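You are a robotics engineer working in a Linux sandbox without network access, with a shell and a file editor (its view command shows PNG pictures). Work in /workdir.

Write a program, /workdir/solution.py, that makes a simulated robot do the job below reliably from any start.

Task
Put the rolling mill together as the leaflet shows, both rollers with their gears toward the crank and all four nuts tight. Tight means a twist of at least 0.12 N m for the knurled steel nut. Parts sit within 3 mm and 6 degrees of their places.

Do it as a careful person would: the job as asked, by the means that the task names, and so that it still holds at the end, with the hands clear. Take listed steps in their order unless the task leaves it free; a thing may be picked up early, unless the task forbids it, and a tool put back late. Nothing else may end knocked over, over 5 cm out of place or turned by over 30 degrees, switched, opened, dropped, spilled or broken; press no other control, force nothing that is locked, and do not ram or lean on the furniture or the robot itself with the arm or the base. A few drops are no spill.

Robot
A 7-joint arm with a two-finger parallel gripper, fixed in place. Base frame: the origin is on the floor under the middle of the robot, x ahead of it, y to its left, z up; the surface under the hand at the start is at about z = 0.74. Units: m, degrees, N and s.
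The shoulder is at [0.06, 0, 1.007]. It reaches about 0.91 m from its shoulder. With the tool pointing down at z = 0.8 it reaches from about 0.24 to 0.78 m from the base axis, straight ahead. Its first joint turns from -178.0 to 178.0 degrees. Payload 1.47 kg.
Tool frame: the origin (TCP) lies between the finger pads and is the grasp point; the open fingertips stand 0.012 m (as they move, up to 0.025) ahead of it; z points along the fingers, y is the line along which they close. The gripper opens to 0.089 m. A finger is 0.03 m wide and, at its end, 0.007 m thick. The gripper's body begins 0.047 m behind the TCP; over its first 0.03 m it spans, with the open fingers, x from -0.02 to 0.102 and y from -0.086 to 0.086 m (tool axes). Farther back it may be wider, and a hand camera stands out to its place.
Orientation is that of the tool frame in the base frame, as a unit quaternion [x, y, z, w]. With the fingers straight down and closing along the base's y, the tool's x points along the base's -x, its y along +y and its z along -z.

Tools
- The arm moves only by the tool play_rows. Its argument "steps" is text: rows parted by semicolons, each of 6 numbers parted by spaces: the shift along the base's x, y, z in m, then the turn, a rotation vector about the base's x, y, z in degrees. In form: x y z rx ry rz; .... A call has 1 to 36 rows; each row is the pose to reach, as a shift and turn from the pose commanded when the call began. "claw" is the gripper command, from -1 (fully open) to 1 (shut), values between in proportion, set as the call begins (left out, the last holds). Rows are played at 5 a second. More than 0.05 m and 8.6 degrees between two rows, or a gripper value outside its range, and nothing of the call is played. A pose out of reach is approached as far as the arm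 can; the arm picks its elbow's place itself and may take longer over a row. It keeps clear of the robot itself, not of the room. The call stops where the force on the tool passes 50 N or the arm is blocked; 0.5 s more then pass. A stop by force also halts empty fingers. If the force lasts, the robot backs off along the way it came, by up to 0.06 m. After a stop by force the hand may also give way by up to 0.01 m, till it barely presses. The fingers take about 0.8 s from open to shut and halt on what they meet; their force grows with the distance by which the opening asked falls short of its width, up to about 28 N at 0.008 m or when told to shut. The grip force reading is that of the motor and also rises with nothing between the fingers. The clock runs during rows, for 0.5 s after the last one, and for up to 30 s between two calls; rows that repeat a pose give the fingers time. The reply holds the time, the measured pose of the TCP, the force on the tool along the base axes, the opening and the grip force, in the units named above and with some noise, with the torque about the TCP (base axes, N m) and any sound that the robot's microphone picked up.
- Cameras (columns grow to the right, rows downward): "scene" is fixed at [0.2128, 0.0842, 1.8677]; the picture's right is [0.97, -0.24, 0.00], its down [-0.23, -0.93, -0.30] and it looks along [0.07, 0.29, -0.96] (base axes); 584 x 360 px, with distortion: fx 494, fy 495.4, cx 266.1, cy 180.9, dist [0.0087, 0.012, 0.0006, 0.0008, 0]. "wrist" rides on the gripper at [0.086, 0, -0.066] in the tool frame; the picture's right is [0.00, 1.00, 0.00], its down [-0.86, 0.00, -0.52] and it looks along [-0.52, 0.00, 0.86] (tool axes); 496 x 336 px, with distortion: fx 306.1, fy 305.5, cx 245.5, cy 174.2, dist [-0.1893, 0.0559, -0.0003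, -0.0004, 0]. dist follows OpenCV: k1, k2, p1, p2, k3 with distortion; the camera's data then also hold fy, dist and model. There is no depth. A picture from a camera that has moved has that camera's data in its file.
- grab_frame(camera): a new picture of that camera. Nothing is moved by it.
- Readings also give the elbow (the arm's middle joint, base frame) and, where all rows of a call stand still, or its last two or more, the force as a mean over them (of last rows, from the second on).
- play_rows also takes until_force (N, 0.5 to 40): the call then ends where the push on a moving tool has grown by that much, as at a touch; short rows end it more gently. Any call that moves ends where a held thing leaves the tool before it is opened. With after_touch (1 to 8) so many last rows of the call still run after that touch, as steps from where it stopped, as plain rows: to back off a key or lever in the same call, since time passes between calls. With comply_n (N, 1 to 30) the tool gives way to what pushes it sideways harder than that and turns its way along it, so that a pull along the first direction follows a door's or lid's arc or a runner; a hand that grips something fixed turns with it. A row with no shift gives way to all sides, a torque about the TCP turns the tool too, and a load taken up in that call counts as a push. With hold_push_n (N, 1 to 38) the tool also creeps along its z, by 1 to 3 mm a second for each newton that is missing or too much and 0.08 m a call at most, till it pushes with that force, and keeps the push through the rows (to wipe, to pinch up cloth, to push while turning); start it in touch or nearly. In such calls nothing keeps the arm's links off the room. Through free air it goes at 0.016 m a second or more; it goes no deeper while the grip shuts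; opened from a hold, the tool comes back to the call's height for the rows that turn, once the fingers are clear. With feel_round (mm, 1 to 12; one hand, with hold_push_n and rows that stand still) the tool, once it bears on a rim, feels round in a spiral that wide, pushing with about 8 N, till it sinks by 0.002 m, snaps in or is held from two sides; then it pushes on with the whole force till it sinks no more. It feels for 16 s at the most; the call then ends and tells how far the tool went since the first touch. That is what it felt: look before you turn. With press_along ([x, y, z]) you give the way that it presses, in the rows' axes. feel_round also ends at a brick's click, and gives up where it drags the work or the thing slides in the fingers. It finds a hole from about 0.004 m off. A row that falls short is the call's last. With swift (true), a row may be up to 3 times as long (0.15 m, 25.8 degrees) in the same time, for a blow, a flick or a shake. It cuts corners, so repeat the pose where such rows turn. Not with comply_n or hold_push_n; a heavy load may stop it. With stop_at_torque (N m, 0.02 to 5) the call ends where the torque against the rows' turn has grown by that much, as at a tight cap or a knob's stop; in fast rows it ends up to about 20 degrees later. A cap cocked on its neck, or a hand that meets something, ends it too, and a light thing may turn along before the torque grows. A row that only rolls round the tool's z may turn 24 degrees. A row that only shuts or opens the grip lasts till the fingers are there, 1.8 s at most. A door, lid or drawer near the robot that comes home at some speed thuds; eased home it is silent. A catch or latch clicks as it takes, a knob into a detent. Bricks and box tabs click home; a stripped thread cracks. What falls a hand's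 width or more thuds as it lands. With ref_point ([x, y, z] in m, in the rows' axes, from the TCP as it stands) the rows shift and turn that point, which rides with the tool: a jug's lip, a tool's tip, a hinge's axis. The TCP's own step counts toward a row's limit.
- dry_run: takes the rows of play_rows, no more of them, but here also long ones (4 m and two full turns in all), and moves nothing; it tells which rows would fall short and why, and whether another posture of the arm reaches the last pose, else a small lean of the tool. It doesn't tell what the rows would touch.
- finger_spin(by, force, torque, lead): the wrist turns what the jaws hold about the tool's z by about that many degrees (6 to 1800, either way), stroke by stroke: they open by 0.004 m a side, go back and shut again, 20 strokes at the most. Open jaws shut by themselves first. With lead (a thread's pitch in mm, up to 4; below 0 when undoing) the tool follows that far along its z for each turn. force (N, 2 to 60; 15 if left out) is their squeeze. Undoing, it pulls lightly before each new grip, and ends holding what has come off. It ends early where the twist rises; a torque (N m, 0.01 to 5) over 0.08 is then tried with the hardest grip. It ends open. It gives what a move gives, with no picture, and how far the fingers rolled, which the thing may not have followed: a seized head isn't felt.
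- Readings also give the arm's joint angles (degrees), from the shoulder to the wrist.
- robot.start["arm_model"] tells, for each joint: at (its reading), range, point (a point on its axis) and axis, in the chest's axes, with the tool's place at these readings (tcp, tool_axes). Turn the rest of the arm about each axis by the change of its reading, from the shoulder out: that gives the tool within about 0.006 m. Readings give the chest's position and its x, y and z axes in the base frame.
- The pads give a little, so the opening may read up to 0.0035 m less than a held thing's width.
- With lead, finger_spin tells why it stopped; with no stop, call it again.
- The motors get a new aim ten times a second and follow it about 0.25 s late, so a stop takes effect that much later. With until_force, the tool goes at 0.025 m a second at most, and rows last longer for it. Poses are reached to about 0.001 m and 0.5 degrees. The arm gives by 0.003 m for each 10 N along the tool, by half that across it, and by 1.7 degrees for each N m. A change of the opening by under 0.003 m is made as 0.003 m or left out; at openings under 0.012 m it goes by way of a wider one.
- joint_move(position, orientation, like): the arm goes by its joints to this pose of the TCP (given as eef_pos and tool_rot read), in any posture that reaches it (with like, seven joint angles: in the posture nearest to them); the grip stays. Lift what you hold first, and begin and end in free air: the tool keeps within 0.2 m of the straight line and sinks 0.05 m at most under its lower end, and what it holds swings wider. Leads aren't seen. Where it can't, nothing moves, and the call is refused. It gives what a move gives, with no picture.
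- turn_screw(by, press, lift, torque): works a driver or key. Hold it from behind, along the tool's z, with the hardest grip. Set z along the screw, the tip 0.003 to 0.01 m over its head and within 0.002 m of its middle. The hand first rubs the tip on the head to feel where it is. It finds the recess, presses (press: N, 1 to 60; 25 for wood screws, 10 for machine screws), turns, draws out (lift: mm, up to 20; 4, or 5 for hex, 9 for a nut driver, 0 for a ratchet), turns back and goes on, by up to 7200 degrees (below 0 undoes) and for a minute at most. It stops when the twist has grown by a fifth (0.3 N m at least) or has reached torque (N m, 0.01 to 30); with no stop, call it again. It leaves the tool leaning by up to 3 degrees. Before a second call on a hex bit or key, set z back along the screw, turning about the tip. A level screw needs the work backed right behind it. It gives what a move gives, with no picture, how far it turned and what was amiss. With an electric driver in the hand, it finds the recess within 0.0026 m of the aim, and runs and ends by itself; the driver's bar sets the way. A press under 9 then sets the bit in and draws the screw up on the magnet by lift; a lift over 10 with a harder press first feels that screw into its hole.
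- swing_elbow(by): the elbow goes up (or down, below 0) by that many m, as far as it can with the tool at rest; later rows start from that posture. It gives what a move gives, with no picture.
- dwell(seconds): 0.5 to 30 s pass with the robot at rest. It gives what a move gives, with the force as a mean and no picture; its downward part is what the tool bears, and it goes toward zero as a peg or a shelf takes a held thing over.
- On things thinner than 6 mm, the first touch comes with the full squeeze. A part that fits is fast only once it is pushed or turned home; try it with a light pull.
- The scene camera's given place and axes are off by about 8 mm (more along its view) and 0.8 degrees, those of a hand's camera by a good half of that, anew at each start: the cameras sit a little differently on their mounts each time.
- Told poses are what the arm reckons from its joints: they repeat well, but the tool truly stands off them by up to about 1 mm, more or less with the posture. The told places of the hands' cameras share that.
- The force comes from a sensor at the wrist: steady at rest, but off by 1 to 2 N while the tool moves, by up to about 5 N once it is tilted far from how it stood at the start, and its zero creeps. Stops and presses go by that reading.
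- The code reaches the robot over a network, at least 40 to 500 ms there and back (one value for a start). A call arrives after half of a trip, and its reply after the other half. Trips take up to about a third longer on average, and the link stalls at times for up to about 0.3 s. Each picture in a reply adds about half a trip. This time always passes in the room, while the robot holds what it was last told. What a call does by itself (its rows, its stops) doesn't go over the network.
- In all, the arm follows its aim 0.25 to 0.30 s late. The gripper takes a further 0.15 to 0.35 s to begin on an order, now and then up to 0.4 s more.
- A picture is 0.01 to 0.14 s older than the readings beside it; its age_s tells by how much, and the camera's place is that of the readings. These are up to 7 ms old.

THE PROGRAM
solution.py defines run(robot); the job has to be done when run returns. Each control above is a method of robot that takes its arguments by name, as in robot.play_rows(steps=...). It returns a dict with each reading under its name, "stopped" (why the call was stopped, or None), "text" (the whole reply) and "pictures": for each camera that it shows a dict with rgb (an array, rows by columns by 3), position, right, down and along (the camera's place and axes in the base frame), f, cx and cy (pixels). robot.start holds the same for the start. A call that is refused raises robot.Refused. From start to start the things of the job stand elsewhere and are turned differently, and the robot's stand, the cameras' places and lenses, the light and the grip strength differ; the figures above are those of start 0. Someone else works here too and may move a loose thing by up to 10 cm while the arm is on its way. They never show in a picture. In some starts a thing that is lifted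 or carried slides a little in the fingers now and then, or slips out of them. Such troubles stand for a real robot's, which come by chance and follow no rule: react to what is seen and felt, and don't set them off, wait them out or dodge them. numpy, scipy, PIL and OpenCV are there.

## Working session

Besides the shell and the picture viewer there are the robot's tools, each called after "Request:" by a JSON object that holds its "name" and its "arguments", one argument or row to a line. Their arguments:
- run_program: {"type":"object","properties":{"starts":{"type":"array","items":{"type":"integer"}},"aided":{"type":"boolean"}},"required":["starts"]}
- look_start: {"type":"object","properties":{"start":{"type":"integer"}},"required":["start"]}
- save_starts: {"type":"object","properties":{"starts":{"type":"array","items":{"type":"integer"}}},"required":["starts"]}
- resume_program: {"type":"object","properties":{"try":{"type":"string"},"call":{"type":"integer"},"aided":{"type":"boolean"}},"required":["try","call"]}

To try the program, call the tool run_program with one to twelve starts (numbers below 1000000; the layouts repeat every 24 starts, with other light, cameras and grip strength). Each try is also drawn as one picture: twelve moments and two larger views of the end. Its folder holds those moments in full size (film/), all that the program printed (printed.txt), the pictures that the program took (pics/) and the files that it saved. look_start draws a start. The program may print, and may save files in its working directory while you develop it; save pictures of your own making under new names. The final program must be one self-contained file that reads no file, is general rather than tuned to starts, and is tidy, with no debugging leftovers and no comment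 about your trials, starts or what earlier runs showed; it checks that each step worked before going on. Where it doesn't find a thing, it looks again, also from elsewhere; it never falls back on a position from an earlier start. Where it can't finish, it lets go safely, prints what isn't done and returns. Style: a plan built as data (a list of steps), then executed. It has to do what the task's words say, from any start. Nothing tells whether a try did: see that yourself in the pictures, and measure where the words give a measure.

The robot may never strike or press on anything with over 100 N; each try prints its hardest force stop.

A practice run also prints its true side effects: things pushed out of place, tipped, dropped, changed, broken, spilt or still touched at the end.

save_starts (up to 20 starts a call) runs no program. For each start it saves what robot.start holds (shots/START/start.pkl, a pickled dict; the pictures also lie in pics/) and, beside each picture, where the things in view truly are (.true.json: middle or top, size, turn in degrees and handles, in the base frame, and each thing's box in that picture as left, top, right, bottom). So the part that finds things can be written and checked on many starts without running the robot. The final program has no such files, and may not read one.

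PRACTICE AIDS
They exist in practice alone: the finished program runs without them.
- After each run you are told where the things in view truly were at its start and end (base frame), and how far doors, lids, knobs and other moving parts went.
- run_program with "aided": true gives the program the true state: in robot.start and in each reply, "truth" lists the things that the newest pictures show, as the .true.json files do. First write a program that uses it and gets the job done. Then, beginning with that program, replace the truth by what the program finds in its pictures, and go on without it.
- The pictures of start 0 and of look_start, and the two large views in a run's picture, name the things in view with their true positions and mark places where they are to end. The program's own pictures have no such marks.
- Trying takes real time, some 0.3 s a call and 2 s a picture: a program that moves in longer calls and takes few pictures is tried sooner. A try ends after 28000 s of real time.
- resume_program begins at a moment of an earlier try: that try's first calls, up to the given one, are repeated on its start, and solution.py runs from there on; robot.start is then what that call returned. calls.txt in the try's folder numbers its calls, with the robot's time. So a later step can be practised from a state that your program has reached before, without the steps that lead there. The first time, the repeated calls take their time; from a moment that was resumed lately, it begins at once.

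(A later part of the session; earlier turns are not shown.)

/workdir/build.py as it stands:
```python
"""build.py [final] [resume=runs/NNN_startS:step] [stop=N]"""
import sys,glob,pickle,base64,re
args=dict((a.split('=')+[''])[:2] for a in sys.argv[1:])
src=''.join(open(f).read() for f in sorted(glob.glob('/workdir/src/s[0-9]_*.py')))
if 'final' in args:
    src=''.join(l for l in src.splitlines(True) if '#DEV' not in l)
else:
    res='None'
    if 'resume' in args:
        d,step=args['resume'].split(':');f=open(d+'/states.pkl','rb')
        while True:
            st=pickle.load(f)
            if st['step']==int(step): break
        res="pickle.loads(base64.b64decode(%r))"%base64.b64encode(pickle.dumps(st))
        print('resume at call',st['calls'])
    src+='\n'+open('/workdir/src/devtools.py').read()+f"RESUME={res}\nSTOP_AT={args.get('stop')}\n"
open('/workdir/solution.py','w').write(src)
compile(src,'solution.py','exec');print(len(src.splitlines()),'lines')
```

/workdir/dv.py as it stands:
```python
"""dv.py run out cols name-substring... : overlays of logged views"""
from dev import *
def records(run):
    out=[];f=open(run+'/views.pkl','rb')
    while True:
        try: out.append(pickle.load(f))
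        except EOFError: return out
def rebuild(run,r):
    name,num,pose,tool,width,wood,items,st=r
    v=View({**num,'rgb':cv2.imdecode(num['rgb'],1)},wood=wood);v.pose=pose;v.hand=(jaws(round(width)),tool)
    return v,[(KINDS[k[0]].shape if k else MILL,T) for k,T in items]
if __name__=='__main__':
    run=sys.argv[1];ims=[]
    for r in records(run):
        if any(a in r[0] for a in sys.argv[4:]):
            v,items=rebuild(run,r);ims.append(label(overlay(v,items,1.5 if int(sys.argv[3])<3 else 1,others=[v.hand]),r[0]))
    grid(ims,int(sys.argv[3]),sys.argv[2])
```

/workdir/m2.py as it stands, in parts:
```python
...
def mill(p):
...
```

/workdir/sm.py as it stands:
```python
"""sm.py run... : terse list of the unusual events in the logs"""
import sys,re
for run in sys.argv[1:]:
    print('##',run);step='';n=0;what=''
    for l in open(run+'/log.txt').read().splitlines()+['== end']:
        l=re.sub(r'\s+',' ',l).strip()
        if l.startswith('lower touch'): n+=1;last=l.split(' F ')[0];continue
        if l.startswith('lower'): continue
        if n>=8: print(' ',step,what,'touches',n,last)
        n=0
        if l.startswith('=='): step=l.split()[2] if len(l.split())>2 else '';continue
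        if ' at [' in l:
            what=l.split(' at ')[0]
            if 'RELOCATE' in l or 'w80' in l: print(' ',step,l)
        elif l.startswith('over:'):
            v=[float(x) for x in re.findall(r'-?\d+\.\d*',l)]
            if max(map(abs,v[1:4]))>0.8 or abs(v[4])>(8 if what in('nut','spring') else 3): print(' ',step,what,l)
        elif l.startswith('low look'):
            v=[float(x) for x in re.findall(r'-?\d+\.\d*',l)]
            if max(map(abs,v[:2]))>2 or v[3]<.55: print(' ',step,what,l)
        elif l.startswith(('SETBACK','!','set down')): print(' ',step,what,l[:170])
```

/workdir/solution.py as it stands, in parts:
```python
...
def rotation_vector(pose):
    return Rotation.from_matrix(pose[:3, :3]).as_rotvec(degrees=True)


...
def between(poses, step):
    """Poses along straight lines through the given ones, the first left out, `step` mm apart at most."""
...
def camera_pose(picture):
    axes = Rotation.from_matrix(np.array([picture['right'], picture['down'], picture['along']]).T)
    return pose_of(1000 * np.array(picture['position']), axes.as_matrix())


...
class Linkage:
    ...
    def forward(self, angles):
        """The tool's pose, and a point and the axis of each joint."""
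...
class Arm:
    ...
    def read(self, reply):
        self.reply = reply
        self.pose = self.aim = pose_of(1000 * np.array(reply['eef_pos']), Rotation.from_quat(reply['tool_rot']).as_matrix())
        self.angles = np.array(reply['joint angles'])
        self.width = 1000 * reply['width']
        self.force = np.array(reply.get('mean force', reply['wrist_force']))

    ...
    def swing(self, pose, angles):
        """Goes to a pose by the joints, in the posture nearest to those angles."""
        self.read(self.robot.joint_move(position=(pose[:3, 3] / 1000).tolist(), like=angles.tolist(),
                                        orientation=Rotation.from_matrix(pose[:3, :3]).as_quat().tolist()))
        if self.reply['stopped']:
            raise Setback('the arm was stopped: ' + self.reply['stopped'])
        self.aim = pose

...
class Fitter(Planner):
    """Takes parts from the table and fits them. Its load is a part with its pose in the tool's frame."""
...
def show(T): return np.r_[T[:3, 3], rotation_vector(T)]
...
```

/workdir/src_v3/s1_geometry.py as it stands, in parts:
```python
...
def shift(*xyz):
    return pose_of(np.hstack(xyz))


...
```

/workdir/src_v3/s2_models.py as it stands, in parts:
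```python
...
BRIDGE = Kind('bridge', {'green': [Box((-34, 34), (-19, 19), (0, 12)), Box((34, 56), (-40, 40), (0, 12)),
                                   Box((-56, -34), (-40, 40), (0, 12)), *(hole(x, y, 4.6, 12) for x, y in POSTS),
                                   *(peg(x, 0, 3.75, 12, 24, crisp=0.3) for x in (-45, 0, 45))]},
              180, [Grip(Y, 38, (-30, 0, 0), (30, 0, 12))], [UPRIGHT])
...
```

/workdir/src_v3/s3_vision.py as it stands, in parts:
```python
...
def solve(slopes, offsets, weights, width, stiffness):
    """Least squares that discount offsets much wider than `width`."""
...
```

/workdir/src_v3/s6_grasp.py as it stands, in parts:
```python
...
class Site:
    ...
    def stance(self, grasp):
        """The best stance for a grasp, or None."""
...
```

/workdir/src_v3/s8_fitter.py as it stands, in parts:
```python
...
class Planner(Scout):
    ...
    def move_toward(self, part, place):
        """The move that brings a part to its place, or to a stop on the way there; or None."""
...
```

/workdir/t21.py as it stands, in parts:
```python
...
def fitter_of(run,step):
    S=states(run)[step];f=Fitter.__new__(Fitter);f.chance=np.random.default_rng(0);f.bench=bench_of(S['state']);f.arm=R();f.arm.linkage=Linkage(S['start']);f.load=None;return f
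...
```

```bash
cd /workdir && tail -60 runs/015_start25/log.txt | cut -c1-220; cat t24.py t21.py t18.py t17.py
```

```text
travel 0 J [ 13.4  20.    3.4 101.3  24.6  33.4 -46.5] dJ 3 err [-0.45  0.72 -0.39 -0.02  0.15  0.06]
travel 0 J [ 32.3   7.5   5.  120.3   9.8  21.6 -16. ] dJ 5 err [-0.35  0.28 -0.1   0.06  0.2   0.19]
travel 0 J [ 52.6   9.6   6.1 116.8 -19.2  24.7  28.6] dJ 6 err [-0.37  0.27 -0.12 -0.21 -0.19 -0.1 ]
travel 0 J [ 77.7  25.6   0.9  92.4 -27.7  38.7  51.7] dJ 1 err [0.31 1.03 0.74 0.03 0.05 0.07]
travel 0 J [ 99.7  -6.8  -3.1 131.6 -38.   41.2  77.3] dJ 3 err [ 0.05  0.31 -0.22 -0.   -0.11 -0.05]
travel 0 J [ 70.4 -36.4  -1.3 159.5 -25.6  30.6  43.3] dJ 1 err [-0.37  0.8   0.45  0.11 -0.16  0.1 ]
travel 0 J [ 34.8   1.3  -4.3 109.9   0.1  68.7 165.6] dJ 4 err [ 0.09  0.42 -0.09  0.   -0.    0.33]
   pic dbg_18_092_check
travel 0 J [  28.2    3.1    5.6  107.8   -0.4   69.2 -131.1] dJ 6 err [ 0.28  0.39  0.21  0.11 -0.01  0.05]
   pic dbg_18_093_check
travel 0 J [ 29.6   5.1  -1.4 105.5   0.3  69.4 103. ] dJ 1 err [ 0.17  0.04  0.2   0.02 -0.16  0.15]
   pic dbg_18_094_check
travel 0 J [  1.3 -15.9  -0.3 151.6   0.5  13.4  -0.7] dJ 1 err [-0.41 -0.06  0.08  0.23 -0.15 -0.12]
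nut at [ 268. -163.   11.] direct w21/29 lean 45/45
travel 3 J [  -6.5   -6.    -1.7  138.8   69.1   35.3 -105. ] dJ 2 err [ 0.24  0.37 -0.63  0.02  0.22 -0.27]
 low look [ 0.59 -0.61  0.  ] score 0.58
   pic dbg_18_095_low
 gripped w 20.8 F [-1.86  1.03  0.53] in hand [ 0.13 -0.17  0.4 ] share 0.11
   pic dbg_18_096_grip
travel 3 J [12.7 27.7 -0.4 90.5 36.5 90.2 47.8] dJ 0 err [ 0.38  0.3   0.17 -0.08  0.12  0.05]
 over: w 20.3 slid [0.34 0.   0.34] turn -0.7 share 0.34
 mill seen [-0.26  0.03] share 0.68
   pic dbg_18_097_over
  lower free h -0.7 entry 5 F [-0.4 -1.9  3.6] aim [0. 0.] off [-0.36  0.11]
travel 0 J [ 31.9   1.5  -1.3 109.8   0.   68.8 165.6] dJ 1 err [-0.16  0.35  0.21 -0.04  0.11  0.08]
   pic dbg_18_098_check
travel 0 J [  25.8    3.     7.9  108.    -0.5   69.  -131. ] dJ 8 err [-0.05  0.05  0.4   0.11 -0.01  0.16]
   pic dbg_18_099_check
travel 0 J [ 27.7   4.9   0.5 105.8   0.1  69.2 102.8] dJ 1 err [-0.03  0.71  0.6   0.11 -0.23 -0.26]
   pic dbg_18_100_check
travel 0 J [ 30.9   8.8   0.3 110.1   0.1  61.2  -0.2] dJ 0 err [-0.24 -0.17 -0.24  0.17 -0.19 -0.21]
      ! 693 finger_spin the grip shut on nothing []
  spin 340.0 dz -1.9 w 0.0 stopped: the grip shut on nothing
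      ! 694 finger_spin the jaws are shut, and hold nothing []
  spin 0.0 dz -1.9 w 0.0 stopped: the jaws are shut, and hold nothing
      ! 695 finger_spin the jaws are shut, and hold nothing []
  spin 0.0 dz -1.9 w 0.0 stopped: the jaws are shut, and hold nothing
      ! 696 finger_spin the jaws are shut, and hold nothing []
  spin 0.0 dz -1.9 w 0.0 stopped: the jaws are shut, and hold nothing
  SETBACK the nut does not get tight
travel 0 J [ 30.7   8.7   0.6 110.4  -0.3  60.9   0.3] dJ 1 err [-0.24 -0.17  0.16 -0.22 -0.06  0.01]
      ! 703 finger_spin the jaws are shut, and hold nothing []
  spin 0.0 dz 0.0 w 0.0 stopped: the jaws are shut, and hold nothing
      ! 704 finger_spin the jaws are shut, and hold nothing []
  spin 0.0 dz 0.0 w 0.0 stopped: the jaws are shut, and hold nothing
      ! 705 finger_spin the jaws are shut, and hold nothing []
  spin 0.0 dz 0.0 w 0.0 stopped: the jaws are shut, and hold nothing
      ! 706 finger_spin the jaws are shut, and hold nothing []
  spin 0.0 dz 0.0 w 0.0 stopped: the jaws are shut, and hold nothing
  SETBACK the nut does not get tight
travel 0 J [ 30.1   8.7   1.1 110.4   0.1  60.9  -0.2] dJ 1 err [-0.41 -0.27  0.56  0.36 -0.02 -0.1 ]
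      ! 713 finger_spin the jaws are shut, and hold nothing []
  spin 0.0 dz -0.2 w 0.0 stopped: the jaws are shut, and hold nothing
      ! 714 finger_spin the jaws are shut, and hold nothing []
  spin 0.0 dz -0.2 w 0.0 stopped: the jaws are shut, and hold nothing
      ! 715 finger_spin the jaws are shut, and hold nothing []
  spin 0.0 dz -0.2 w 0.0 stopped: the jaws are shut, and hold nothing
      ! 716 finger_spin the jaws are shut, and hold nothing []
  spin 0.0 dz -0.2 w 0.0 stopped: the jaws are shut, and hold nothing
  SETBACK the nut does not get tight
from t18 import *
import collections
def tint(view,part,others):
    k=part.kind;pts=carry(part.pose,np.vstack([s.cloud for s in k.patches[k.colour]]))
    if k is ROLLER: pts=carry(part.pose,k.patches['grey'][0].cloud);c='grey'
    else: c=k.colour
    sh=visible(view,pts,[part.thing]+others)
    return (sample(view.colours[c],view.pixels(pts[sh])[None]).mean() if sh.sum() else 0),sh.mean()
res=collections.defaultdict(list)
for run in ['runs/012_start0']+sorted(glob.glob('runs/014*'))[:3]:
    R_=records(run)
    for i,r in enumerate(R_):
        if r[0].endswith('done'):
            b=bench_of(r[7]);p=b.fitted[-1]
            for tag,rr in(('full',r),('empty',R_[i-1])):
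                v,items=rebuild(run,rr)
                oth=[v.hand]+b.fixtures[:1]+[q.thing for q in b.fitted[:-1]]+([items[0]] if tag=='empty' else [])
                T,sh=fit(v,p.kind.shape,p.pose,'z',(3,2,1.5),others=oth)
                t,vis=tint(v,p,oth)
                res[p.kind.name,tag].append('%.2f/%.2f/%+.1f(%d)'%(sh,t,T[2,3]-p.pose[2,3],vis*100))
for k,v in res.items(): print(k,' '.join(v[:12]))
from t18 import *
class R: pass
def fitter_of(run,step):
    S=states(run)[step];f=Fitter.__new__(Fitter);f.chance=np.random.default_rng(0);f.bench=bench_of(S['state']);f.arm=R();f.arm.linkage=Linkage(S['start']);f.load=None;return f
if __name__=='__main__':
    f=fitter_of('runs/014_start1',21);b=f.bench
    for p in b.loose: print(p.kind.name,show(inv(b.mill)@p.pose),carry(inv(b.mill),p.middle),p.score, (inv(b.mill)@p.pose)[:3,2])
    print(carry(inv(b.mill),f.arm.linkage.shoulder),show(inv(b.mill)@b.fixtures[1][1]))
    p=[p for p in b.loose if p.kind is NUT][0]
    t=time.time();m=f.next_move(p,b.mill@shift(45,-30,125));print(m and (m[1].role,m[2].width),time.time()-t)
    src=Site('source',NUT,p.pose,f.space(but=p),b.level,f.arm.linkage)
    ok=[(g,src.stance(g)) for g in grasps_of(NUT) if np.isfinite(src.guesses(g).min())]
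    print(len(ok),[(g.width,round(g.cost+s.cost,1)) for g,s in ok if s][:20])
    ims=[]
    for n,v in views_of('runs/014_start1',545,900):
        if v.sees(hull_of(*p.thing)) and len(ims)<3: ims.append(label(overlay(v,b.things(),1.3),n))
    grid(ims,3,'v/a.png')
"""roller fits in all pictures vs known tray places"""
from t17 import *
def states(run):
    out={};f=open(run+'/states.pkl','rb')
    while True:
        try: s=pickle.load(f);out[s['step']]=s
        except EOFError: return out
def views_of(run,lo=0,hi=9999):
    S=states(run);st=S[2]['state']
    for f in sorted(glob.glob(run+'/pics/*_wrist.png')):
        n=int(os.path.basename(f).split('_')[0])
        if lo<=n<=hi:
            v=View(load(f),st['correction'],st['wood']);v.hand=(jaws(89),v.told@inv(st['mount']));yield n,v
def roller_cases():
    for run in ['runs/012_start0']+sorted(glob.glob('runs/014*')):
        S=states(run);b=bench_of(S[2]['state'])
        for n,v in views_of(run,0,S[4]['calls']+14):
            for w in(-7,67):
                T=b.mill@shift(300,w,25)@LYING;p=Part(ROLLER,T)
                m=covered(v,b.fixtures)
                if v.sees(hull_of(*p.thing)) and v.slant(p.middle)<40 and agreement(v,ROLLER.patches,T,m)[1]>.95 and agreement(v,ROLLER.patches,T,m)[0]>.3: yield run,n,v,b,p,m
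if __name__=='__main__':
    rng=np.random.default_rng(0);ims=[]
    for run,n,v,b,p,m in roller_cases():
        b.loose=[]
        q=b.settle(v,Part(ROLLER,shift(*rng.normal(0,1.5,2),0)@p.turned(rng.normal(0,2))),m)
        d=show(inv(b.mill)@q.pose@inv(LYING)@shift(0,0,0))-show(inv(b.mill)@p.pose@inv(LYING))
        print(run[-7:],n,'slant %.0f scale %.2f'%(v.slant(p.middle),v.scale(p.middle)),d[[0,1,5]],'%.2f'%q.score)
        c=v.pixels(p.middle);ims.append(label(overlay(v,[q.thing],2,roi=(c[0],c[1],150,150)),f'{run[-1]} {n}'))
    grid(ims[:24],6,'v/a.png')
"""re-fit logged low views"""
from dv import *
def bench_of(st):
    b=Bench(st['mill'])
    if st['sheet'] is not None: b.fixtures+=[(SHEET,st['sheet']),(SHEET_FOOT,st['sheet']@turn(X,SHEET_LEAN))]
    b.loose=[Part(KINDS[t[0]],*t[1:]) for t in st['loose']];b.fitted=[Part(KINDS[t[0]],*t[1:]) for t in st['fitted']]
    return b
def lows(runs,kinds,tag='low'):
    for run in runs:
        for r in records(run):
            if r[0].endswith(tag) and KINDS[r[6][0][0][0]] in kinds:
                v,items=rebuild(run,r);b=bench_of(r[7]);k=KINDS[r[6][0][0][0]]
                p=min([p for p in b.loose if p.kind is k],key=lambda p:norm(p.middle-carry(items[0][1],k.middle)))
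                yield run,r[0],v,b,p,items[0][1]
if __name__=='__main__':
    ims=[]
    for run,name,v,b,p,T in lows(sorted(glob.glob('runs/014*')),[NUT]):
        c=v.pixels(p.middle)
        ims.append(label(overlay(v,[(p.kind.shape,T)],2.5,roi=(c[0],c[1],100,100)),run[-7:]+name[3:10]))
    grid(ims,7,'v/a.png')
```

View /workdir/runs/015_start25/film.png

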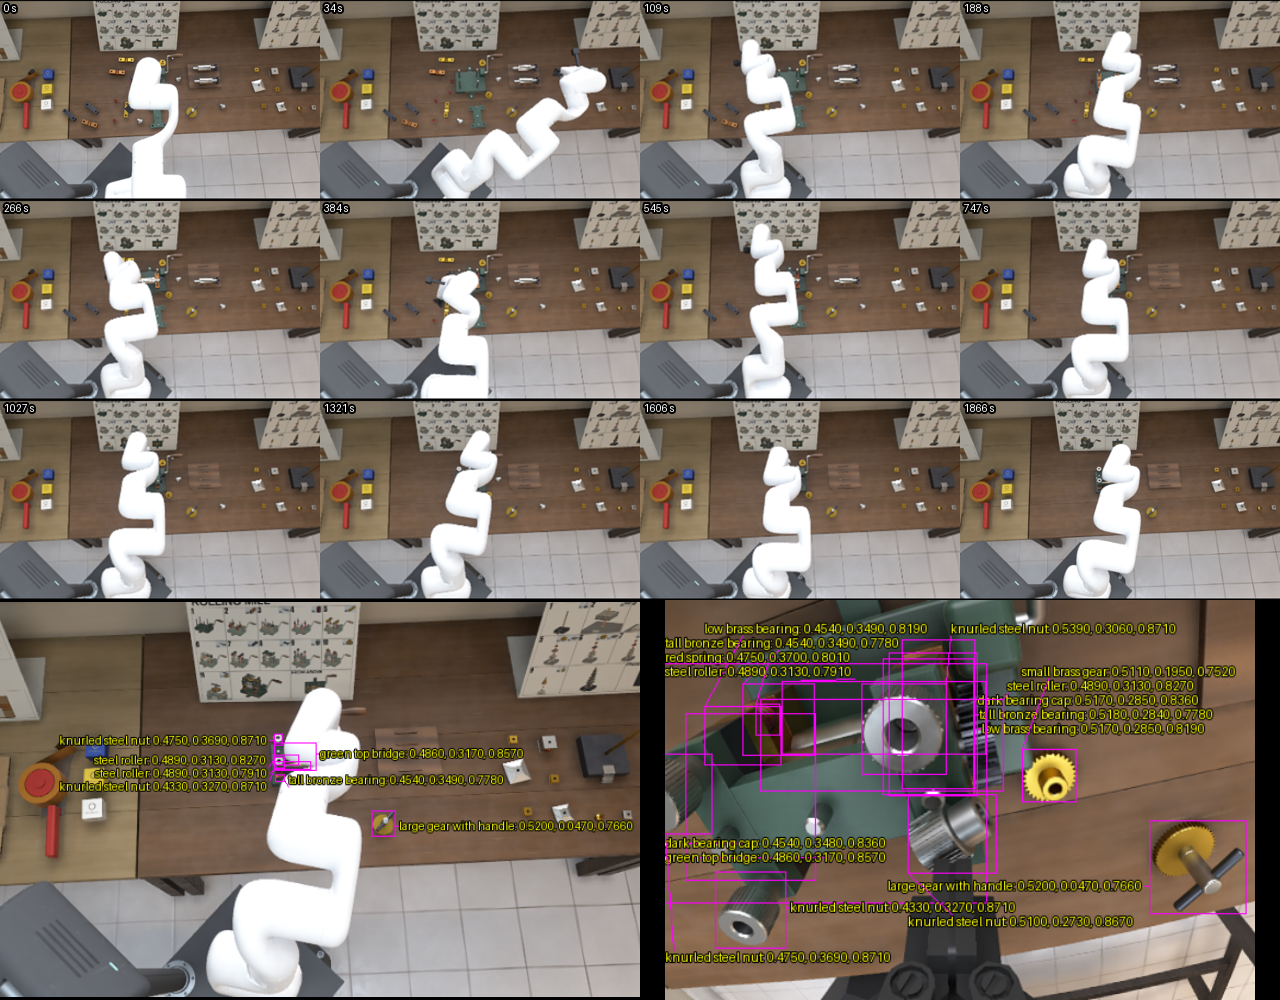

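```bash
cd /workdir && python sm.py runs/015_start* | grep -v "jaws are shut" | cut -c1-170
```

```text
## runs/015_start10
  2 tall bearing SETBACK the jaws did not get the tall bearing
  11 roller low look [-2.21 -1.88 0. ] score 0.88
  14 bridge touches 19 lower touch h 1.1 entry 26
  15 nut SETBACK the nut does not get tight
  15 nut SETBACK the nut does not get tight
  16 nut low look [2.34 0.07 0. ] score 0.53
  19 small gear touches 45 lower touch h 7.3 entry 26
  19 small gear SETBACK the small gear does not go down to its seat
  19 small gear set down h 0.8
  21 large gear over: w 16.0 slid [ 0.71 -0. 0.74] turn 3.9 share 0.55
## runs/015_start11
  3 tall bearing over: w 19.9 slid [ 1.29 -0. 1.07] turn 1.1 share 0.50
  4 roller low look [-2.69 0.13 0. ] score 0.89
  13 bearing cap over: w 19.9 slid [ 1.49 -0. 1.35] turn 0.6 share 0.60
  14 bridge over: w 37.9 slid [ 0.85 -0. 1.02] turn -3.3 share 0.39
  14 bridge touches 36 lower touch h 6.7 entry 26
  14 bridge SETBACK the bridge does not go down to its seat
  14 bridge set down h 5.1
  15 nut over: w 20.4 slid [ 0.84 -0. 0.81] turn -0.4 share 0.46
## runs/015_start25
  16 nut at [137. 142. 11.] RELOCATE w21/29 lean 6/6
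  16 nut set down h -0.2
  18 nut ! 618 play_rows stopped in row 7: the held thing left the tool; the commanded pose is now the measured one []
  18 nut SETBACK the arm was stopped: stopped in row 7: the held thing left the tool; the commanded pose is now the measured one
  18 nut ! 693 finger_spin the grip shut on nothing []
  18 nut SETBACK the nut does not get tight
  18 nut SETBACK the nut does not get tight
  18 nut SETBACK the nut does not get tight
## runs/015_start5
  3 tall bearing touches 12 lower touch h 64.5 entry 79
  16 nut over: w 20.4 slid [0.73 0. 0.86] turn 2.8 share 0.82
  18 nut over: w 20.4 slid [ 0.1 -0. -0.07] turn -8.3 share 0.64
  20 small gear over: w 17.5 slid [-0.18 -0. 0. ] turn -4.0 share 0.63
## runs/015_start6
  3 tall bearing over: w 19.9 slid [ 1.4 -0. 1.06] turn 2.3 share 0.55
  4 roller low look [-2.74 0.02 0. ] score 0.84
  11 roller over: w 34.3 slid [ 0.6 -0. 1.16] turn 2.6 share 0.41
  12 bearing cap ! 361 play_rows stopped in row 6: the held thing left the tool; the commanded pose is now the measured one []
  12 bearing cap SETBACK the arm was stopped: stopped in row 6: the held thing left the tool; the commanded pose is now the measured one
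  13 bearing cap ! 441 play_rows stopped in row 10: the held thing left the tool; the commanded pose is now the measured one []
  13 bearing cap SETBACK the arm was stopped: stopped in row 10: the held thing left the tool; the commanded pose is now the measured one
  15 nut ! 553 play_rows stopped in row 5: the held thing left the tool; the commanded pose is now the measured one []
  15 nut SETBACK the arm was stopped: stopped in row 5: the held thing left the tool; the commanded pose is now the measured one
  16 nut over: w 20.4 slid [0.68 0. 0.86] turn 3.4 share 0.55
  17 nut at [ 138. -216. 11.] RELOCATE w21/29 lean 15/15
  17 nut set down h -0.8
  18 nut over: w 20.4 slid [-0.74 -0. -0.7 ] turn -8.3 share 0.79
  20 small gear touches 11 lower touch h 1.4 entry 26
## runs/015_start7
  2 tall bearing touches 12 lower touch h 65.0 entry 79
  3 tall bearing SETBACK the jaws did not get the tall bearing
  14 bridge SETBACK it found no way there; nothing moved
  14 bridge SETBACK it found no way there; nothing moved
  14 bridge SETBACK it found no way there; nothing moved
  14 bridge SETBACK it found no way there; nothing moved
## runs/015_start8
  6 spring touches 13 lower touch h 50.7 entry 65
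  9 low bearing SETBACK the jaws did not get the low bearing
  15 nut over: w 20.5 slid [-2.1 0. -1.87] turn -14.5 share 0.46
## runs/015_start9
  2 tall bearing touches 37 lower touch h 64.5 entry 79
  2 tall bearing SETBACK the tall bearing does not go down to its seat
  2 tall bearing set down h 0.7
  2 tall bearing touches 12 lower touch h 64.1 entry 79
  8 spring touches 14 lower touch h 62.4 entry 77
  10 low bearing touches 15 lower touch h 1.0 entry 60
  12 bearing cap touches 21 lower touch h 14.1 entry 29
  15 nut at [123. 54. 11.] RELOCATE w31/40 lean 15/8
  15 nut set down h 0.5
  15 nut at [ 11. -232. 11.] RELOCATE w21/29 lean 15/15
  15 nut set down h -0.2
  18 nut over: w 20.4 slid [ 0.78 -0. 0.98] turn 4.1 share 0.62
  19 small gear over: w 17.6 slid [-0.11 -0. 0.05] turn -3.5 share 0.53
  20 small gear over: w 18.0 slid [-0.15 -0. 0.02] turn -3.8 share 0.49
```

```bash
cd /workdir && tail -12 runs/015_start7/calls.txt | cut -c1-330; tail -14 runs/015_start7/log.txt | cut -c1-200; cat t26.py; cat runs/015_start7/printed.txt | tail -8
```

```text
458 1012.2 s grab_frame
459 1015.6 s play_rows
460 1017.2 s play_rows
461 1018.8 s play_rows
462 1019.7 s joint_move
463 1019.9 s grab_frame
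464 1023.2 s play_rows
465 1024.7 s play_rows
466 1026.3 s play_rows
467 1027.2 s joint_move
468 1027.4 s grab_frame
469 1031.0 s play_rows
   pic dbg_13_064_check
== step 14 fit the bridge call 450 clock 996.6 real 739
travel 0 J [ -77.4  -33.1   -3.3  155.8   34.3   59.5 -103.4] dJ 4 err [-0.44  0.38  0.08  0.22  0.    0.05]
bridge at [-104. -149.   12.] direct w38/49 lean 0/0
  SETBACK it found no way there; nothing moved
travel 0 J [ -77.4  -33.1   -3.3  155.7   34.3   59.5 -103.3] dJ 4 err [-0.22  0.36 -0.14  0.21 -0.11  0.13]
bridge at [-104. -149.   12.] direct w38/49 lean 0/0
  SETBACK it found no way there; nothing moved
travel 0 J [ -77.4  -33.1   -3.3  155.7   34.3   59.5 -103.3] dJ 4 err [-0.19  0.45 -0.12  0.21 -0.11  0.13]
bridge at [-104. -149.   12.] direct w38/49 lean 0/0
  SETBACK it found no way there; nothing moved
travel 0 J [ -77.4  -33.1   -3.3  155.7   34.3   59.5 -103.3] dJ 4 err [-0.17  0.42 -0.11  0.21 -0.11  0.12]
bridge at [-104. -149.   12.] direct w38/49 lean 0/0
  SETBACK it found no way there; nothing moved
from t18 import *
ims=[]
for s in map(int,sys.argv[1:]):
    run=glob.glob(f'runs/01[45]_start{s}')[0];S=states(run);st=S[2]['state'];M=st['mill']
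    V=[(n,v) for n,v in views_of(run,0,S[1]['calls']+1)][-8:]
    fs=sorted(glob.glob(run+'/pics/*_wrist.json'))
    print(s,'age',[json.load(open(f)).get('age_s') for f in fs[2:12]], 'wood',st['wood'])
    for n,v in V:
        T,sh=fit(v,MILL,M,'xyc',(3,2,1.5),others=[v.hand]);T6,sh6=fit(v,MILL,M,'xyzabc',(3,2,1.5,1.5),others=[v.hand])
        print('  ',n,show(inv(M)@T)[[0,1,5]],'%.2f'%sh,show(inv(M)@T6),'%.2f'%sh6)
    if s==10:
        for n,v in V[1:7:2]:
            c=v.pixels(carry(M,np.array([0,0,70.])));ims.append(label(overlay(v,[(MILL,M)],2.2,roi=(c[0],c[1],260,260)),n))
grid(ims,3,'v/a.png')
mill [ 279.62 -450.93  739.42   -0.     -0.   -135.17] share 0.85 views 10 mount [-0.89 -1.47  3.44 -0.15  0.28 -0.54]
parts [2, 1, 1, 2, 2, 2, 2, 4, 4]
Trying to fit a tall bearing: the jaws did not get the tall bearing.
Trying to fit the bridge: it found no way there; nothing moved.
Trying to fit the bridge: it found no way there; nothing moved.
Trying to fit the bridge: it found no way there; nothing moved.
Trying to fit the bridge: it found no way there; nothing moved.
Not done: fit the bridge; screw on a nut; screw on a nut; screw on a nut; screw on a nut; fit a small gear; fit a small gear; fit the large gear.
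```

```bash
cd /workdir && cat > t27.py <<'EOF'
from t21 import *
f=fitter_of('runs/015_start7',14);b=f.bench
p=[p for p in b.loose if p.kind is BRIDGE][0]
m=f.move_toward(p,b.mill@shift(0,0,104))
s=m.source.stance(m.grasp)
L=f.arm.linkage
for n,T in(('tool',s.tool),('via',s.via),('hover',s.hover)): print(n,T[:3,3],T[:3,0],T[:3,2],L.solve(T), Rotation.from_matrix(T[:3,:3]).as_quat())
print(L.limits, L.shoulder)
EOF
python t27.py
```

```text
tool [ 248.45 -271.97  765.5 ] [-0.02 -1.   -0.  ] [ 0.  0. -1.] [-55.26   0.17   0.   157.57  -0.01  22.26  35.96] [-0.7   0.71  0.    0.  ]
via [ 248.45 -271.97  825.5 ] [-0.02 -1.   -0.  ] [ 0.  0. -1.] [-55.26 -11.78   0.   155.96  -0.01  35.82  35.96] [-0.7   0.71  0.    0.  ]
hover [ 248.45 -271.97  933.5 ] [-0.02 -1.   -0.  ] [ 0.  0. -1.] [-55.26 -25.19   0.   146.93  -0.    58.26  35.95] [-0.7   0.71  0.    0.  ]
[[-168.  168.]
 [-109.  111.]
 [-168.  168.]
 [  40.  160.]
 [-168.  168.]
 [  12.  171.]
 [-168.  168.]] [  59.9    -0.09 1007.1 ]
```

```bash
cd /workdir && python - <<'EOF'
s=open('build.py').read()
s=s.replace("open('/workdir/solution.py','w').write(src)","if 'exp' in args: src+='\\n'+open(args['exp']).read()\nopen('/workdir/solution.py','w').write(src)")
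open('build.py','w').write(s)
EOF
cat > e1.py <<'EOF'
def run(robot):
    f = Fitter(robot); arm = f.arm; L = arm.linkage
    def jm(J):
        J = np.array(J, float)
        try:
            arm.swing(L.forward(J)[0], J); return 'ok', arm.angles
        except robot.Refused as e: return 'REFUSED', str(e)
    J0 = arm.angles.copy()
    # settle test
    for dJ in ([12, 8, 0, 10, 10, -10, 60], [-10, 5, 0, 0, -15, -10, -40], [0, 0, 0, 0, 0, 0, 120], [5, -5, 0, 8, 0, 0, 0]):
        print(jm(J0 + dJ)[0], arm.reply['clock'])
        ims = []
        for wait in (0, 0, 0.5, 1):
            if wait: r = robot.dwell(seconds=wait)
            p = robot.grab_frame(camera='wrist')['pictures']['wrist']
            ims.append((np.float32(np.asarray(p['rgb']).mean(2)), camera_pose(p), p.get('age_s')))
        for im, T, age in ims[:-1]:
            pts = cv2.goodFeaturesToTrack(np.uint8(ims[-1][0][:220]), 100, 0.01, 8)
            q, st, _ = cv2.calcOpticalFlowPyrLK(np.uint8(ims[-1][0]), np.uint8(im), pts, None)
            d = (q - pts)[st[:, 0] > 0, 0]
            print('   flow', np.median(d, 0), '%.2f' % np.median(norm(d, axis=1)), 'told', show(inv(ims[-1][1]) @ T), age)
    if J0[0] < 0:
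        A = [-77.4, -33.1, -3.3, 155.8, 34.3, 59.5, -103.4]; B = [-55.26, -25.19, 0, 146.93, 0, 58.26, 35.95]
        print('A', jm(A)); print('B', jm(B))
        for t in (.1, .25, .5, .75, 1): print(t, jm(np.array(A) * (1 - t) + np.array(B) * t))
        print('A', jm(A))
        T = L.forward(np.array(B))[0]; S = arm.pose
        rows = [np.r_[(p - S)[:3, 3] / 1000, rotation_vector(p @ inv(S))] for p in between([S, T], 20)][::2]
        print(robot.dry_run(steps=';'.join(' '.join(f'{x:.5f}' for x in row) for row in rows))['text'])
        print('safe', jm([-77.4, -20, 0, 125, 34.3, 59.5, -103.4])); print('B', jm(B))
EOF
python build.py exp=e1.py
```

```text
1581 lines
```

Request:
{"name": "run_program", "arguments": {
  "starts": [7,9]
}}

```text
start 7: the program ran to its end; ended at 55 s after 39 calls; force stops 0; side effects: none; picture: runs/016_start7/film.png
truly, at the start (base frame, m): tall bronze bearing middle [0.517, -0.327, 0.753], turned -115.0 degrees; low brass bearing middle [0.489, -0.159, 0.748], turned -147.0 degrees; dark bearing cap middle [0.634, -0.313, 0.749], turned 40.0 degrees; tall bronze bearing middle [0.455, -0.407, 0.753], turned -88.0 degrees; low brass bearing middle [0.44, -0.238, 0.748], turned -118.0 degrees; dark bearing cap middle [0.391, -0.347, 0.749], turned -26.0 degrees; steel roller middle [0.06, -0.661, 0.765], turned -47.0 degrees; steel roller middle [0.113, -0.713, 0.765], turned -47.0 degrees; red spring middle [0.536, -0.248, 0.75], turned -1.0 degrees; red spring middle [0.412, -0.118, 0.75], turned 165.0 degrees; red spring middle [0.314, -0.349, 0.75], turned -9.0 degrees; red spring middle [0.332, -0.146, 0.75], turned -7.0 degrees; green top bridge middle [0.249, -0.271, 0.752], turned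 -91.0 degrees; small brass gear middle [-0.05, -0.747, 0.752], turned -43.0 degrees; small brass gear middle [-0.14, -0.648, 0.752], turned 39.0 degrees; large gear with handle middle [0.15, -0.355, 0.766], turned -23.0 degrees
truly, at the end (base frame, m): tall bronze bearing middle [0.517, -0.327, 0.753], turned -115.0 degrees; low brass bearing middle [0.489, -0.159, 0.748], turned -147.0 degrees; dark bearing cap middle [0.634, -0.313, 0.749], turned 40.0 degrees; tall bronze bearing middle [0.455, -0.407, 0.753], turned -88.0 degrees; low brass bearing middle [0.44, -0.238, 0.748], turned -118.0 degrees; dark bearing cap middle [0.391, -0.347, 0.749], turned -26.0 degrees; red spring middle [0.536, -0.248, 0.75], turned -1.0 degrees; red spring middle [0.412, -0.118, 0.75], turned 165.0 degrees; red spring middle [0.314, -0.349, 0.75], turned -9.0 degrees; red spring middle [0.332, -0.146, 0.75], turned -7.0 degrees; green top bridge middle [0.249, -0.271, 0.752], turned -91.0 degrees; small brass gear middle [-0.14, -0.648, 0.752], turned 39.0 degrees; large gear with handle middle [0.15, -0.355, 0.766], turned -23.0 degrees; knurled steel nut middle [0.087, -0.442, 0.75], turned -5.0 degrees; knurled steel nut middle [-0.015, -0.515, 0.75], turned -133.0 degrees; leaflet middle [0.482, -0.643, 0.873], turned -134.0 degrees
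ok 2.0
   flow [-0.16  0.06] 0.27 told [ 0.27  0.04  0.18  0.02 -0.02  0.02] 0.108
   flow [-0.17  0.01] 0.23 told [ 0.06  0.01  0.13  0.   -0.    0.01] 0.135
   flow [0.01 0.  ] 0.05 told [-0.06  0.08  0.02 -0.    0.    0.  ] 0.134
ok 8.8
   flow [-0.13 -0.28] 0.37 told [-0.14  0.03  0.01  0.    0.03 -0.04] 0.125
   flow [-0.05  0.06] 0.08 told [ 0.    0.03 -0.1   0.01  0.01 -0.01] 0.118
   flow [-0.02  0.02] 0.04 told [-0.  0.  0. -0.  0. -0.] 0.108
ok 16.6
   flow [-0.16 -0.09] 0.21 told [ 0.28 -0.49 -0.18 -0.05 -0.01 -0.  ] 0.107
   flow [-0.07  0.03] 0.08 told [ 0.12 -0.21 -0.01 -0.01 -0.01 -0.  ] 0.111
   flow [-0.02 -0.03] 0.22 told [ 0.  0. -0.  0.  0.  0.] 0.13
ok 24.2
   flow [ 0.28 -0.28] 0.48 told [-0.09  0.05 -0.09  0.04  0.01 -0.04] 0.129
   flow [0.13 0.  ] 0.17 told [ 0.    0.05 -0.09  0.01 -0.01 -0.04] 0.109
   flow [-0.01  0.01] 0.06 told [-0. -0.  0. -0.  0. -0.] 0.129
A ('ok', array([ -74.1,  -33.4,   -6.3,  155.9,   32.5,   58.6, -102. ]))
B ('ok', array([-54.5, -25.1,  -0.6, 146.8,  -0.2,  58.4,  36.2]))
0.1 ('ok', array([-72. , -32.5,  -5.9, 155.1,  29.4,  58.5, -88.3]))
0.25 ('ok', array([-72.4, -31.3,  -2. , 153.6,  26.1,  59.3, -68.8]))
0.5 ('ok', array([-64.2, -28.9,  -3.8, 151.2,  16.2,  58.7, -33. ]))
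0.75 ('ok', array([-61.1, -27.2,  -0.5, 149.1,   8.7,  58.6,   1.1]))
1 ('ok', array([-54.2, -25.2,  -0.9, 146.9,  -0.7,  58.4,  36.6]))
A ('ok', array([ -74. ,  -33.1,   -6.5,  155.9,   32.7,   58.7, -102. ]))
every row is in reach
safe ('ok', array([ -74.1,  -19.8,   -2.8,  124.8,   33.1,   59.2, -102.6]))
B ('ok', array([-54.4, -25.2,  -0.9, 146.9,  -0.3,  58.2,  36. ]))

start 9: the program ran to its end; ended at 25 s after 28 calls; force stops 0; side effects: none; picture: runs/016_start9/film.png
truly, at the start (base frame, m): tall bronze bearing middle [0.086, 0.445, 0.753], turned -33.0 degrees; low brass bearing middle [0.355, 0.626, 0.748], turned 46.0 degrees; dark bearing cap middle [0.144, 0.346, 0.749], turned 46.0 degrees; tall bronze bearing middle [0.133, 0.551, 0.753], turned 84.0 degrees; low brass bearing middle [0.34, 0.524, 0.748], turned 0.0 degrees; dark bearing cap middle [0.251, 0.567, 0.749], turned 24.0 degrees; steel roller middle [0.696, 0.096, 0.765], turned 43.0 degrees; steel roller middle [0.749, 0.148, 0.765], turned 43.0 degrees; red spring middle [0.443, 0.518, 0.75], turned 158.0 degrees; red spring middle [0.52, 0.399, 0.75], turned 12.0 degrees; red spring middle [0.194, 0.278, 0.75], turned -45.0 degrees; red spring middle [0.412, 0.208, 0.75], turned 77.0 degrees; green top bridge middle [0.261, 0.362, 0.752], turned -66.0 degrees; small brass gear middle [0.743, -0.034, 0.752], turned -40.0 degrees; small brass gear middle [0.642, 0.017, 0.752], turned 4.0 degrees; large gear with handle middle [0.382, 0.268, 0.766], turned 39.0 degrees
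truly, at the end (base frame, m): tall bronze bearing middle [0.086, 0.445, 0.753], turned -33.0 degrees; low brass bearing middle [0.355, 0.626, 0.748], turned 46.0 degrees; dark bearing cap middle [0.144, 0.346, 0.749], turned 46.0 degrees; tall bronze bearing middle [0.133, 0.551, 0.753], turned 84.0 degrees; low brass bearing middle [0.34, 0.524, 0.748], turned 0.0 degrees; dark bearing cap middle [0.251, 0.567, 0.749], turned 24.0 degrees; steel roller middle [0.696, 0.096, 0.765], turned 43.0 degrees; steel roller middle [0.749, 0.148, 0.765], turned 43.0 degrees; red spring middle [0.443, 0.518, 0.75], turned 158.0 degrees; red spring middle [0.52, 0.399, 0.75], turned 12.0 degrees; red spring middle [0.194, 0.278, 0.75], turned -45.0 degrees; red spring middle [0.412, 0.208, 0.75], turned 77.0 degrees; green top bridge middle [0.261, 0.362, 0.752], turned -66.0 degrees; small brass gear middle [0.743, -0.034, 0.752], turned -40.0 degrees; small brass gear middle [0.642, 0.017, 0.752], turned 4.0 degrees; large gear with handle middle [0.382, 0.268, 0.766], turned 39.0 degrees
ok 2.0
   flow [ 0.28 -0.03] 0.38 told [-0.03 -0.33  0.17 -0.04 -0.03  0.05] 0.12
   flow [ 0.17 -0.01] 0.22 told [ 0.04 -0.1   0.17 -0.02 -0.03  0.04] 0.128
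   flow [-0.04 -0.02] 0.12 told [ 0.08  0.06  0.02 -0.   -0.    0.  ] 0.102
ok 8.1
   flow [ 0.03 -0.03] 0.08 told [-0.31  0.14 -0.07 -0.    0.02 -0.01] 0.118
   flow [ 0.06 -0.08] 0.20 told [-0.15  0.07 -0.03 -0.01  0.01 -0.01] 0.125
   flow [-0.01  0.02] 0.11 told [-0.  0. -0.  0. -0.  0.] 0.123
ok 15.3
   flow [ 0.03 -0.03] 0.22 told [ 0.22 -0.01 -0.01 -0.   -0.04  0.04] 0.117
   flow [ 0.06 -0.07] 0.17 told [ 0.09 -0.04 -0.03 -0.01 -0.02  0.02] 0.101
   flow [ 0.01 -0.04] 0.12 told [ 0.  0.  0.  0. -0.  0.] 0.122
ok 21.8
   flow [-0.06  0.38] 0.53 told [-0.17 -0.29  0.07  0.    0.02 -0.08] 0.119
   flow [0.09 0.2 ] 0.31 told [-0.09 -0.06  0.09  0.01  0.01 -0.04] 0.103
   flow [-0.01  0.01] 0.25 told [-0.    0.   -0.    0.01  0.   -0.  ] 0.114
```

```bash
cd /workdir && grep -h -A45 "== step 15" runs/015_start10/log.txt | grep -v "travel\|pic" | cut -c1-150; for s in 5 6 8 9 10 11; do echo $s; grep spin runs/015_start$s/log.txt | grep -v '!' | awk '{printf "%s/%s ", $2,$4}'; echo; done; grep -h -A75 "== step 19" runs/015_start10/log.txt | grep -v "travel\|pic" | cut -c1-110 | head -40
```

```text
== step 15 screw on a nut call 519 clock 1036.2 real 772
nut at [   5. -115.   11.] direct w21/29 lean 30/60
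 low look [1.69 0.85 0.  ] score 0.68
 gripped w 20.3 F [ 0.09  0.34 -0.28] in hand [-0.04 -0.01  0.08] share 0.59
 over: w 20.3 slid [ 0.23 -0.    0.23] turn -2.5 share 0.61
 mill seen [-0.19 -0.  ] share 0.95
  lower touch h -0.1 entry 5 F [-0.9  0.7 -0.3] aim [0. 0.] off [-0.35 -0.44]
  spin 1070.0 dz -1.7 w 31.6 strokes: 7
  spin 1070.0 dz -3.0 w 31.6 strokes: 7
  spin 831.0 dz -4.4 w 31.6 strokes: 7
  spin 790.0 dz -4.9 w 32.0 strokes: 6
  SETBACK the nut does not get tight
  spin 694.0 dz -0.3 w 31.6 strokes: 8
  spin 720.0 dz -0.5 w 31.6 strokes: 6
  spin 781.0 dz -1.4 w 31.6 strokes: 9
  spin 970.0 dz -2.1 w 32.0 strokes: 6
  SETBACK the nut does not get tight
  spin 724.0 dz -0.1 w 31.6 strokes: 9
  spin 688.0 dz -1.2 w 31.6 strokes: 9
  spin 910.0 dz -2.1 w 32.0 strokes: 6
  spin 327.0 dz -2.6 w 31.6 stopped: the twist at the wrist rose to the torque asked for
== step 16 screw on a nut call 584 clock 1954.8 real 1030
nut at [-152. -131.   11.] direct w21/29 lean 30/60
 low look [2.34 0.07 0.  ] score 0.53
 gripped w 20.3 F [-0.68  1.33 -0.25] in hand [-0.92 -0.01  0.87] share 0.53
 over: w 20.3 slid [0.26 0.   0.25] turn -2.1 share 0.61
 mill seen [-0.16  0.22] share 0.80
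5
1060.0/-3.7 1080.0/-6.6 27.0/-6.8 1060.0/-2.6 1080.0/-5.7 2.0/-5.8 1060.0/-2.5 890.0/-4.6 209.0/-5.4 1060.0/-2.7 1070.0/-6.8 21.0/-7.3 
6
1060.0/-2.7 900.0/-5.2 205.0/-5.7 1060.0/-3.9 900.0/-6.6 205.0/-7.0 1050.0/-2.8 900.0/-5.2 205.0/-5.7 1050.0/-4.7 900.0/-7.2 206.0/-8.0 
8
1070.0/-4.5 890.0/-8.7 183.0/-9.7 1070.0/-4.4 900.0/-8.1 173.0/-9.0 1080.0/-3.7 1060.0/-8.0 20.0/-8.2 1080.0/-3.5 880.0/-7.3 183.0/-7.3 
9
1060.0/-4.3 900.0/-8.2 182.0/-8.3 1090.0/-3.8 880.0/-6.1 182.0/-7.1 1060.0/-2.5 890.0/-5.2 205.0/-5.9 1060.0/-3.1 890.0/-5.7 205.0/-6.7 
10
1070.0/-1.7 1070.0/-3.0 831.0/-4.4 790.0/-4.9 694.0/-0.3 720.0/-0.5 781.0/-1.4 970.0/-2.1 724.0/-0.1 688.0/-1.2 910.0/-2.1 327.0/-2.6 1070.0/-3.6 900.0/-5.9 458.0/-7.4 1080.0/-1.9 1060.0/-5.4 686.0/-6.2 1080.0/-2.1 1060.0/-5.5 281.0/-6.2 
11
1050.0/-4.4 900.0/-7.6 205.0/-8.2 1050.0/-2.8 910.0/-5.8 164.0/-6.5 1050.0/-3.2 900.0/-6.0 205.0/-6.8 1050.0/-4.2 900.0/-8.8 204.0/-9.6 
== step 19 fit a small gear call 725 clock 2755.4 real 1247
small gear at [123.  56.  12.] direct w17/25 lean 15/15
 low look [0.33 0.08 0.  ] score 0.82
 gripped w 17.9 F [-1.29  2.23 -1.64] in hand [ 0.43 -0.01 -0.13] share 0.24
 over: w 17.9 slid [-0.02 -0.   -0.01] turn -0.6 share 0.59
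 mill seen [ 0.67 -0.1 ] share 0.70
  lower touch h 11.7 entry 26 F [ 0.4  5.8 -2.8] aim [0. 0.] off [0.63 1.15]
  lower touch h 11.4 entry 26 F [ 0.2  5.8 -1.1] aim [0. 0.] off [0.63 0.95]
  lower touch h 11.4 entry 26 F [-0.8  3.5 -0.8] aim [-0.  0.] off [0.53 0.85]
  lower touch h 11.4 entry 26 F [ 0.3  5.6 -1.1] aim [0.4 0. ] off [0.63 1.05]
  lower touch h 11.4 entry 26 F [-1.   3.4 -0.8] aim [0.12 0.38] off [0.63 1.15]
  lower touch h 11.3 entry 26 F [ 0.1  5.3 -1.8] aim [-0.32  0.24] off [0.53 1.05]
  lower touch h 11.3 entry 26 F [ 0.1  5.6 -1.9] aim [-0.32 -0.24] off [0.53 0.95]
  lower touch h 11.3 entry 26 F [ 0.2  5.6 -1.3] aim [ 0.12 -0.38] off [0.53 1.05]
  lower touch h 11.2 entry 26 F [-0.7  3.8 -0.8] aim [0.9 0. ] off [0.63 1.05]
  lower touch h 11.2 entry 26 F [-1.1  2.7 -1.2] aim [0.56 0.7 ] off [0.83 1.55]
  lower touch h 9.8 entry 26 F [ 0.   3.  -1.7] aim [-0.2   0.88] off [0.73 1.45]
  lower touch h 10.1 entry 26 F [ 2.2  5.3 -3.3] aim [-0.81  0.39] off [0.73 1.25]
  lower touch h 10.5 entry 26 F [ 2.6  5.6 -3.7] aim [-0.81 -0.39] off [0.53 1.25]
  lower touch h 11.2 entry 26 F [ 1.4  5.1 -3.9] aim [-0.2  -0.88] off [0.33 0.85]
  lower touch h 10.6 entry 26 F [ 1.7  5.3 -3.1] aim [ 0.56 -0.7 ] off [0.63 1.35]
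  lower touch h 9.3 entry 26 F [ 0.2  6.1 -3.1] aim [1.6 0. ] off [0.93 1.55]
  lower touch h 8.5 entry 26 F [-0.8  3.1 -1.6] aim [1.29 0.94] off [1.03 1.75]
  lower touch h 8.6 entry 26 F [ 1.8  5.6 -3.4] aim [0. 0.] off [0.73 1.45]
  lower touch h 8.9 entry 26 F [-0.6  3.1 -1.6] aim [-0.  0.] off [0.93 1.65]
  lower touch h 6.9 entry 26 F [-0.8  2.6 -1.4] aim [0.4 0. ] off [1.43 1.95]
  lower free h 6.6 entry 26 F [-2.   0.9  0.7] aim [0.12 0.38] off [1.43 2.25]
  lower touch h 5.1 entry 26 F [-0.9  2.4 -1.8] aim [0.12 0.38] off [1.53 1.95]
  lower touch h 5.6 entry 26 F [ 0.2  2.4 -1.5] aim [0. 0.] off [1.43 2.45]
  lower touch h 6.3 entry 26 F [-0.3  2.3 -1.8] aim [-0.  0.] off [1.63 2.25]
  lower free h 6.4 entry 26 F [-2.2  0.8  0.8] aim [0.4 0. ] off [1.53 2.25]
  lower touch h 4.9 entry 26 F [-0.9  2.4 -1.7] aim [0.4 0. ] off [1.43 2.15]
  lower touch h 6.2 entry 26 F [-0.7  2.2 -1.8] aim [0.12 0.38] off [1.63 2.05]
  lower free h 6.5 entry 26 F [0.8 0.7 0.4] aim [-0.32  0.24] off [1.23 2.25]
  lower touch h 5.3 entry 26 F [ 0.2  1.8 -1.7] aim [-0.32  0.24] off [1.43 2.25]
  lower touch h 5.9 entry 26 F [ 0.   2.  -1.6] aim [-0.32 -0.24] off [1.53 2.15]
  lower touch h 6.5 entry 26 F [-0.8  2.9 -3. ] aim [ 0.12 -0.38] off [1.43 2.15]
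  lower free h 6.6 entry 26 F [-2.4  0.7  0.9] aim [0.9 0. ] off [1.53 1.95]
  lower touch h 5.2 entry 26 F [-1.1  2.3 -1.7] aim [0.9 0. ] off [1.53 2.15]
  lower touch h 7.0 entry 26 F [-1.5  1.7 -2.2] aim [0.56 0.7 ] off [1.43 2.05]
```

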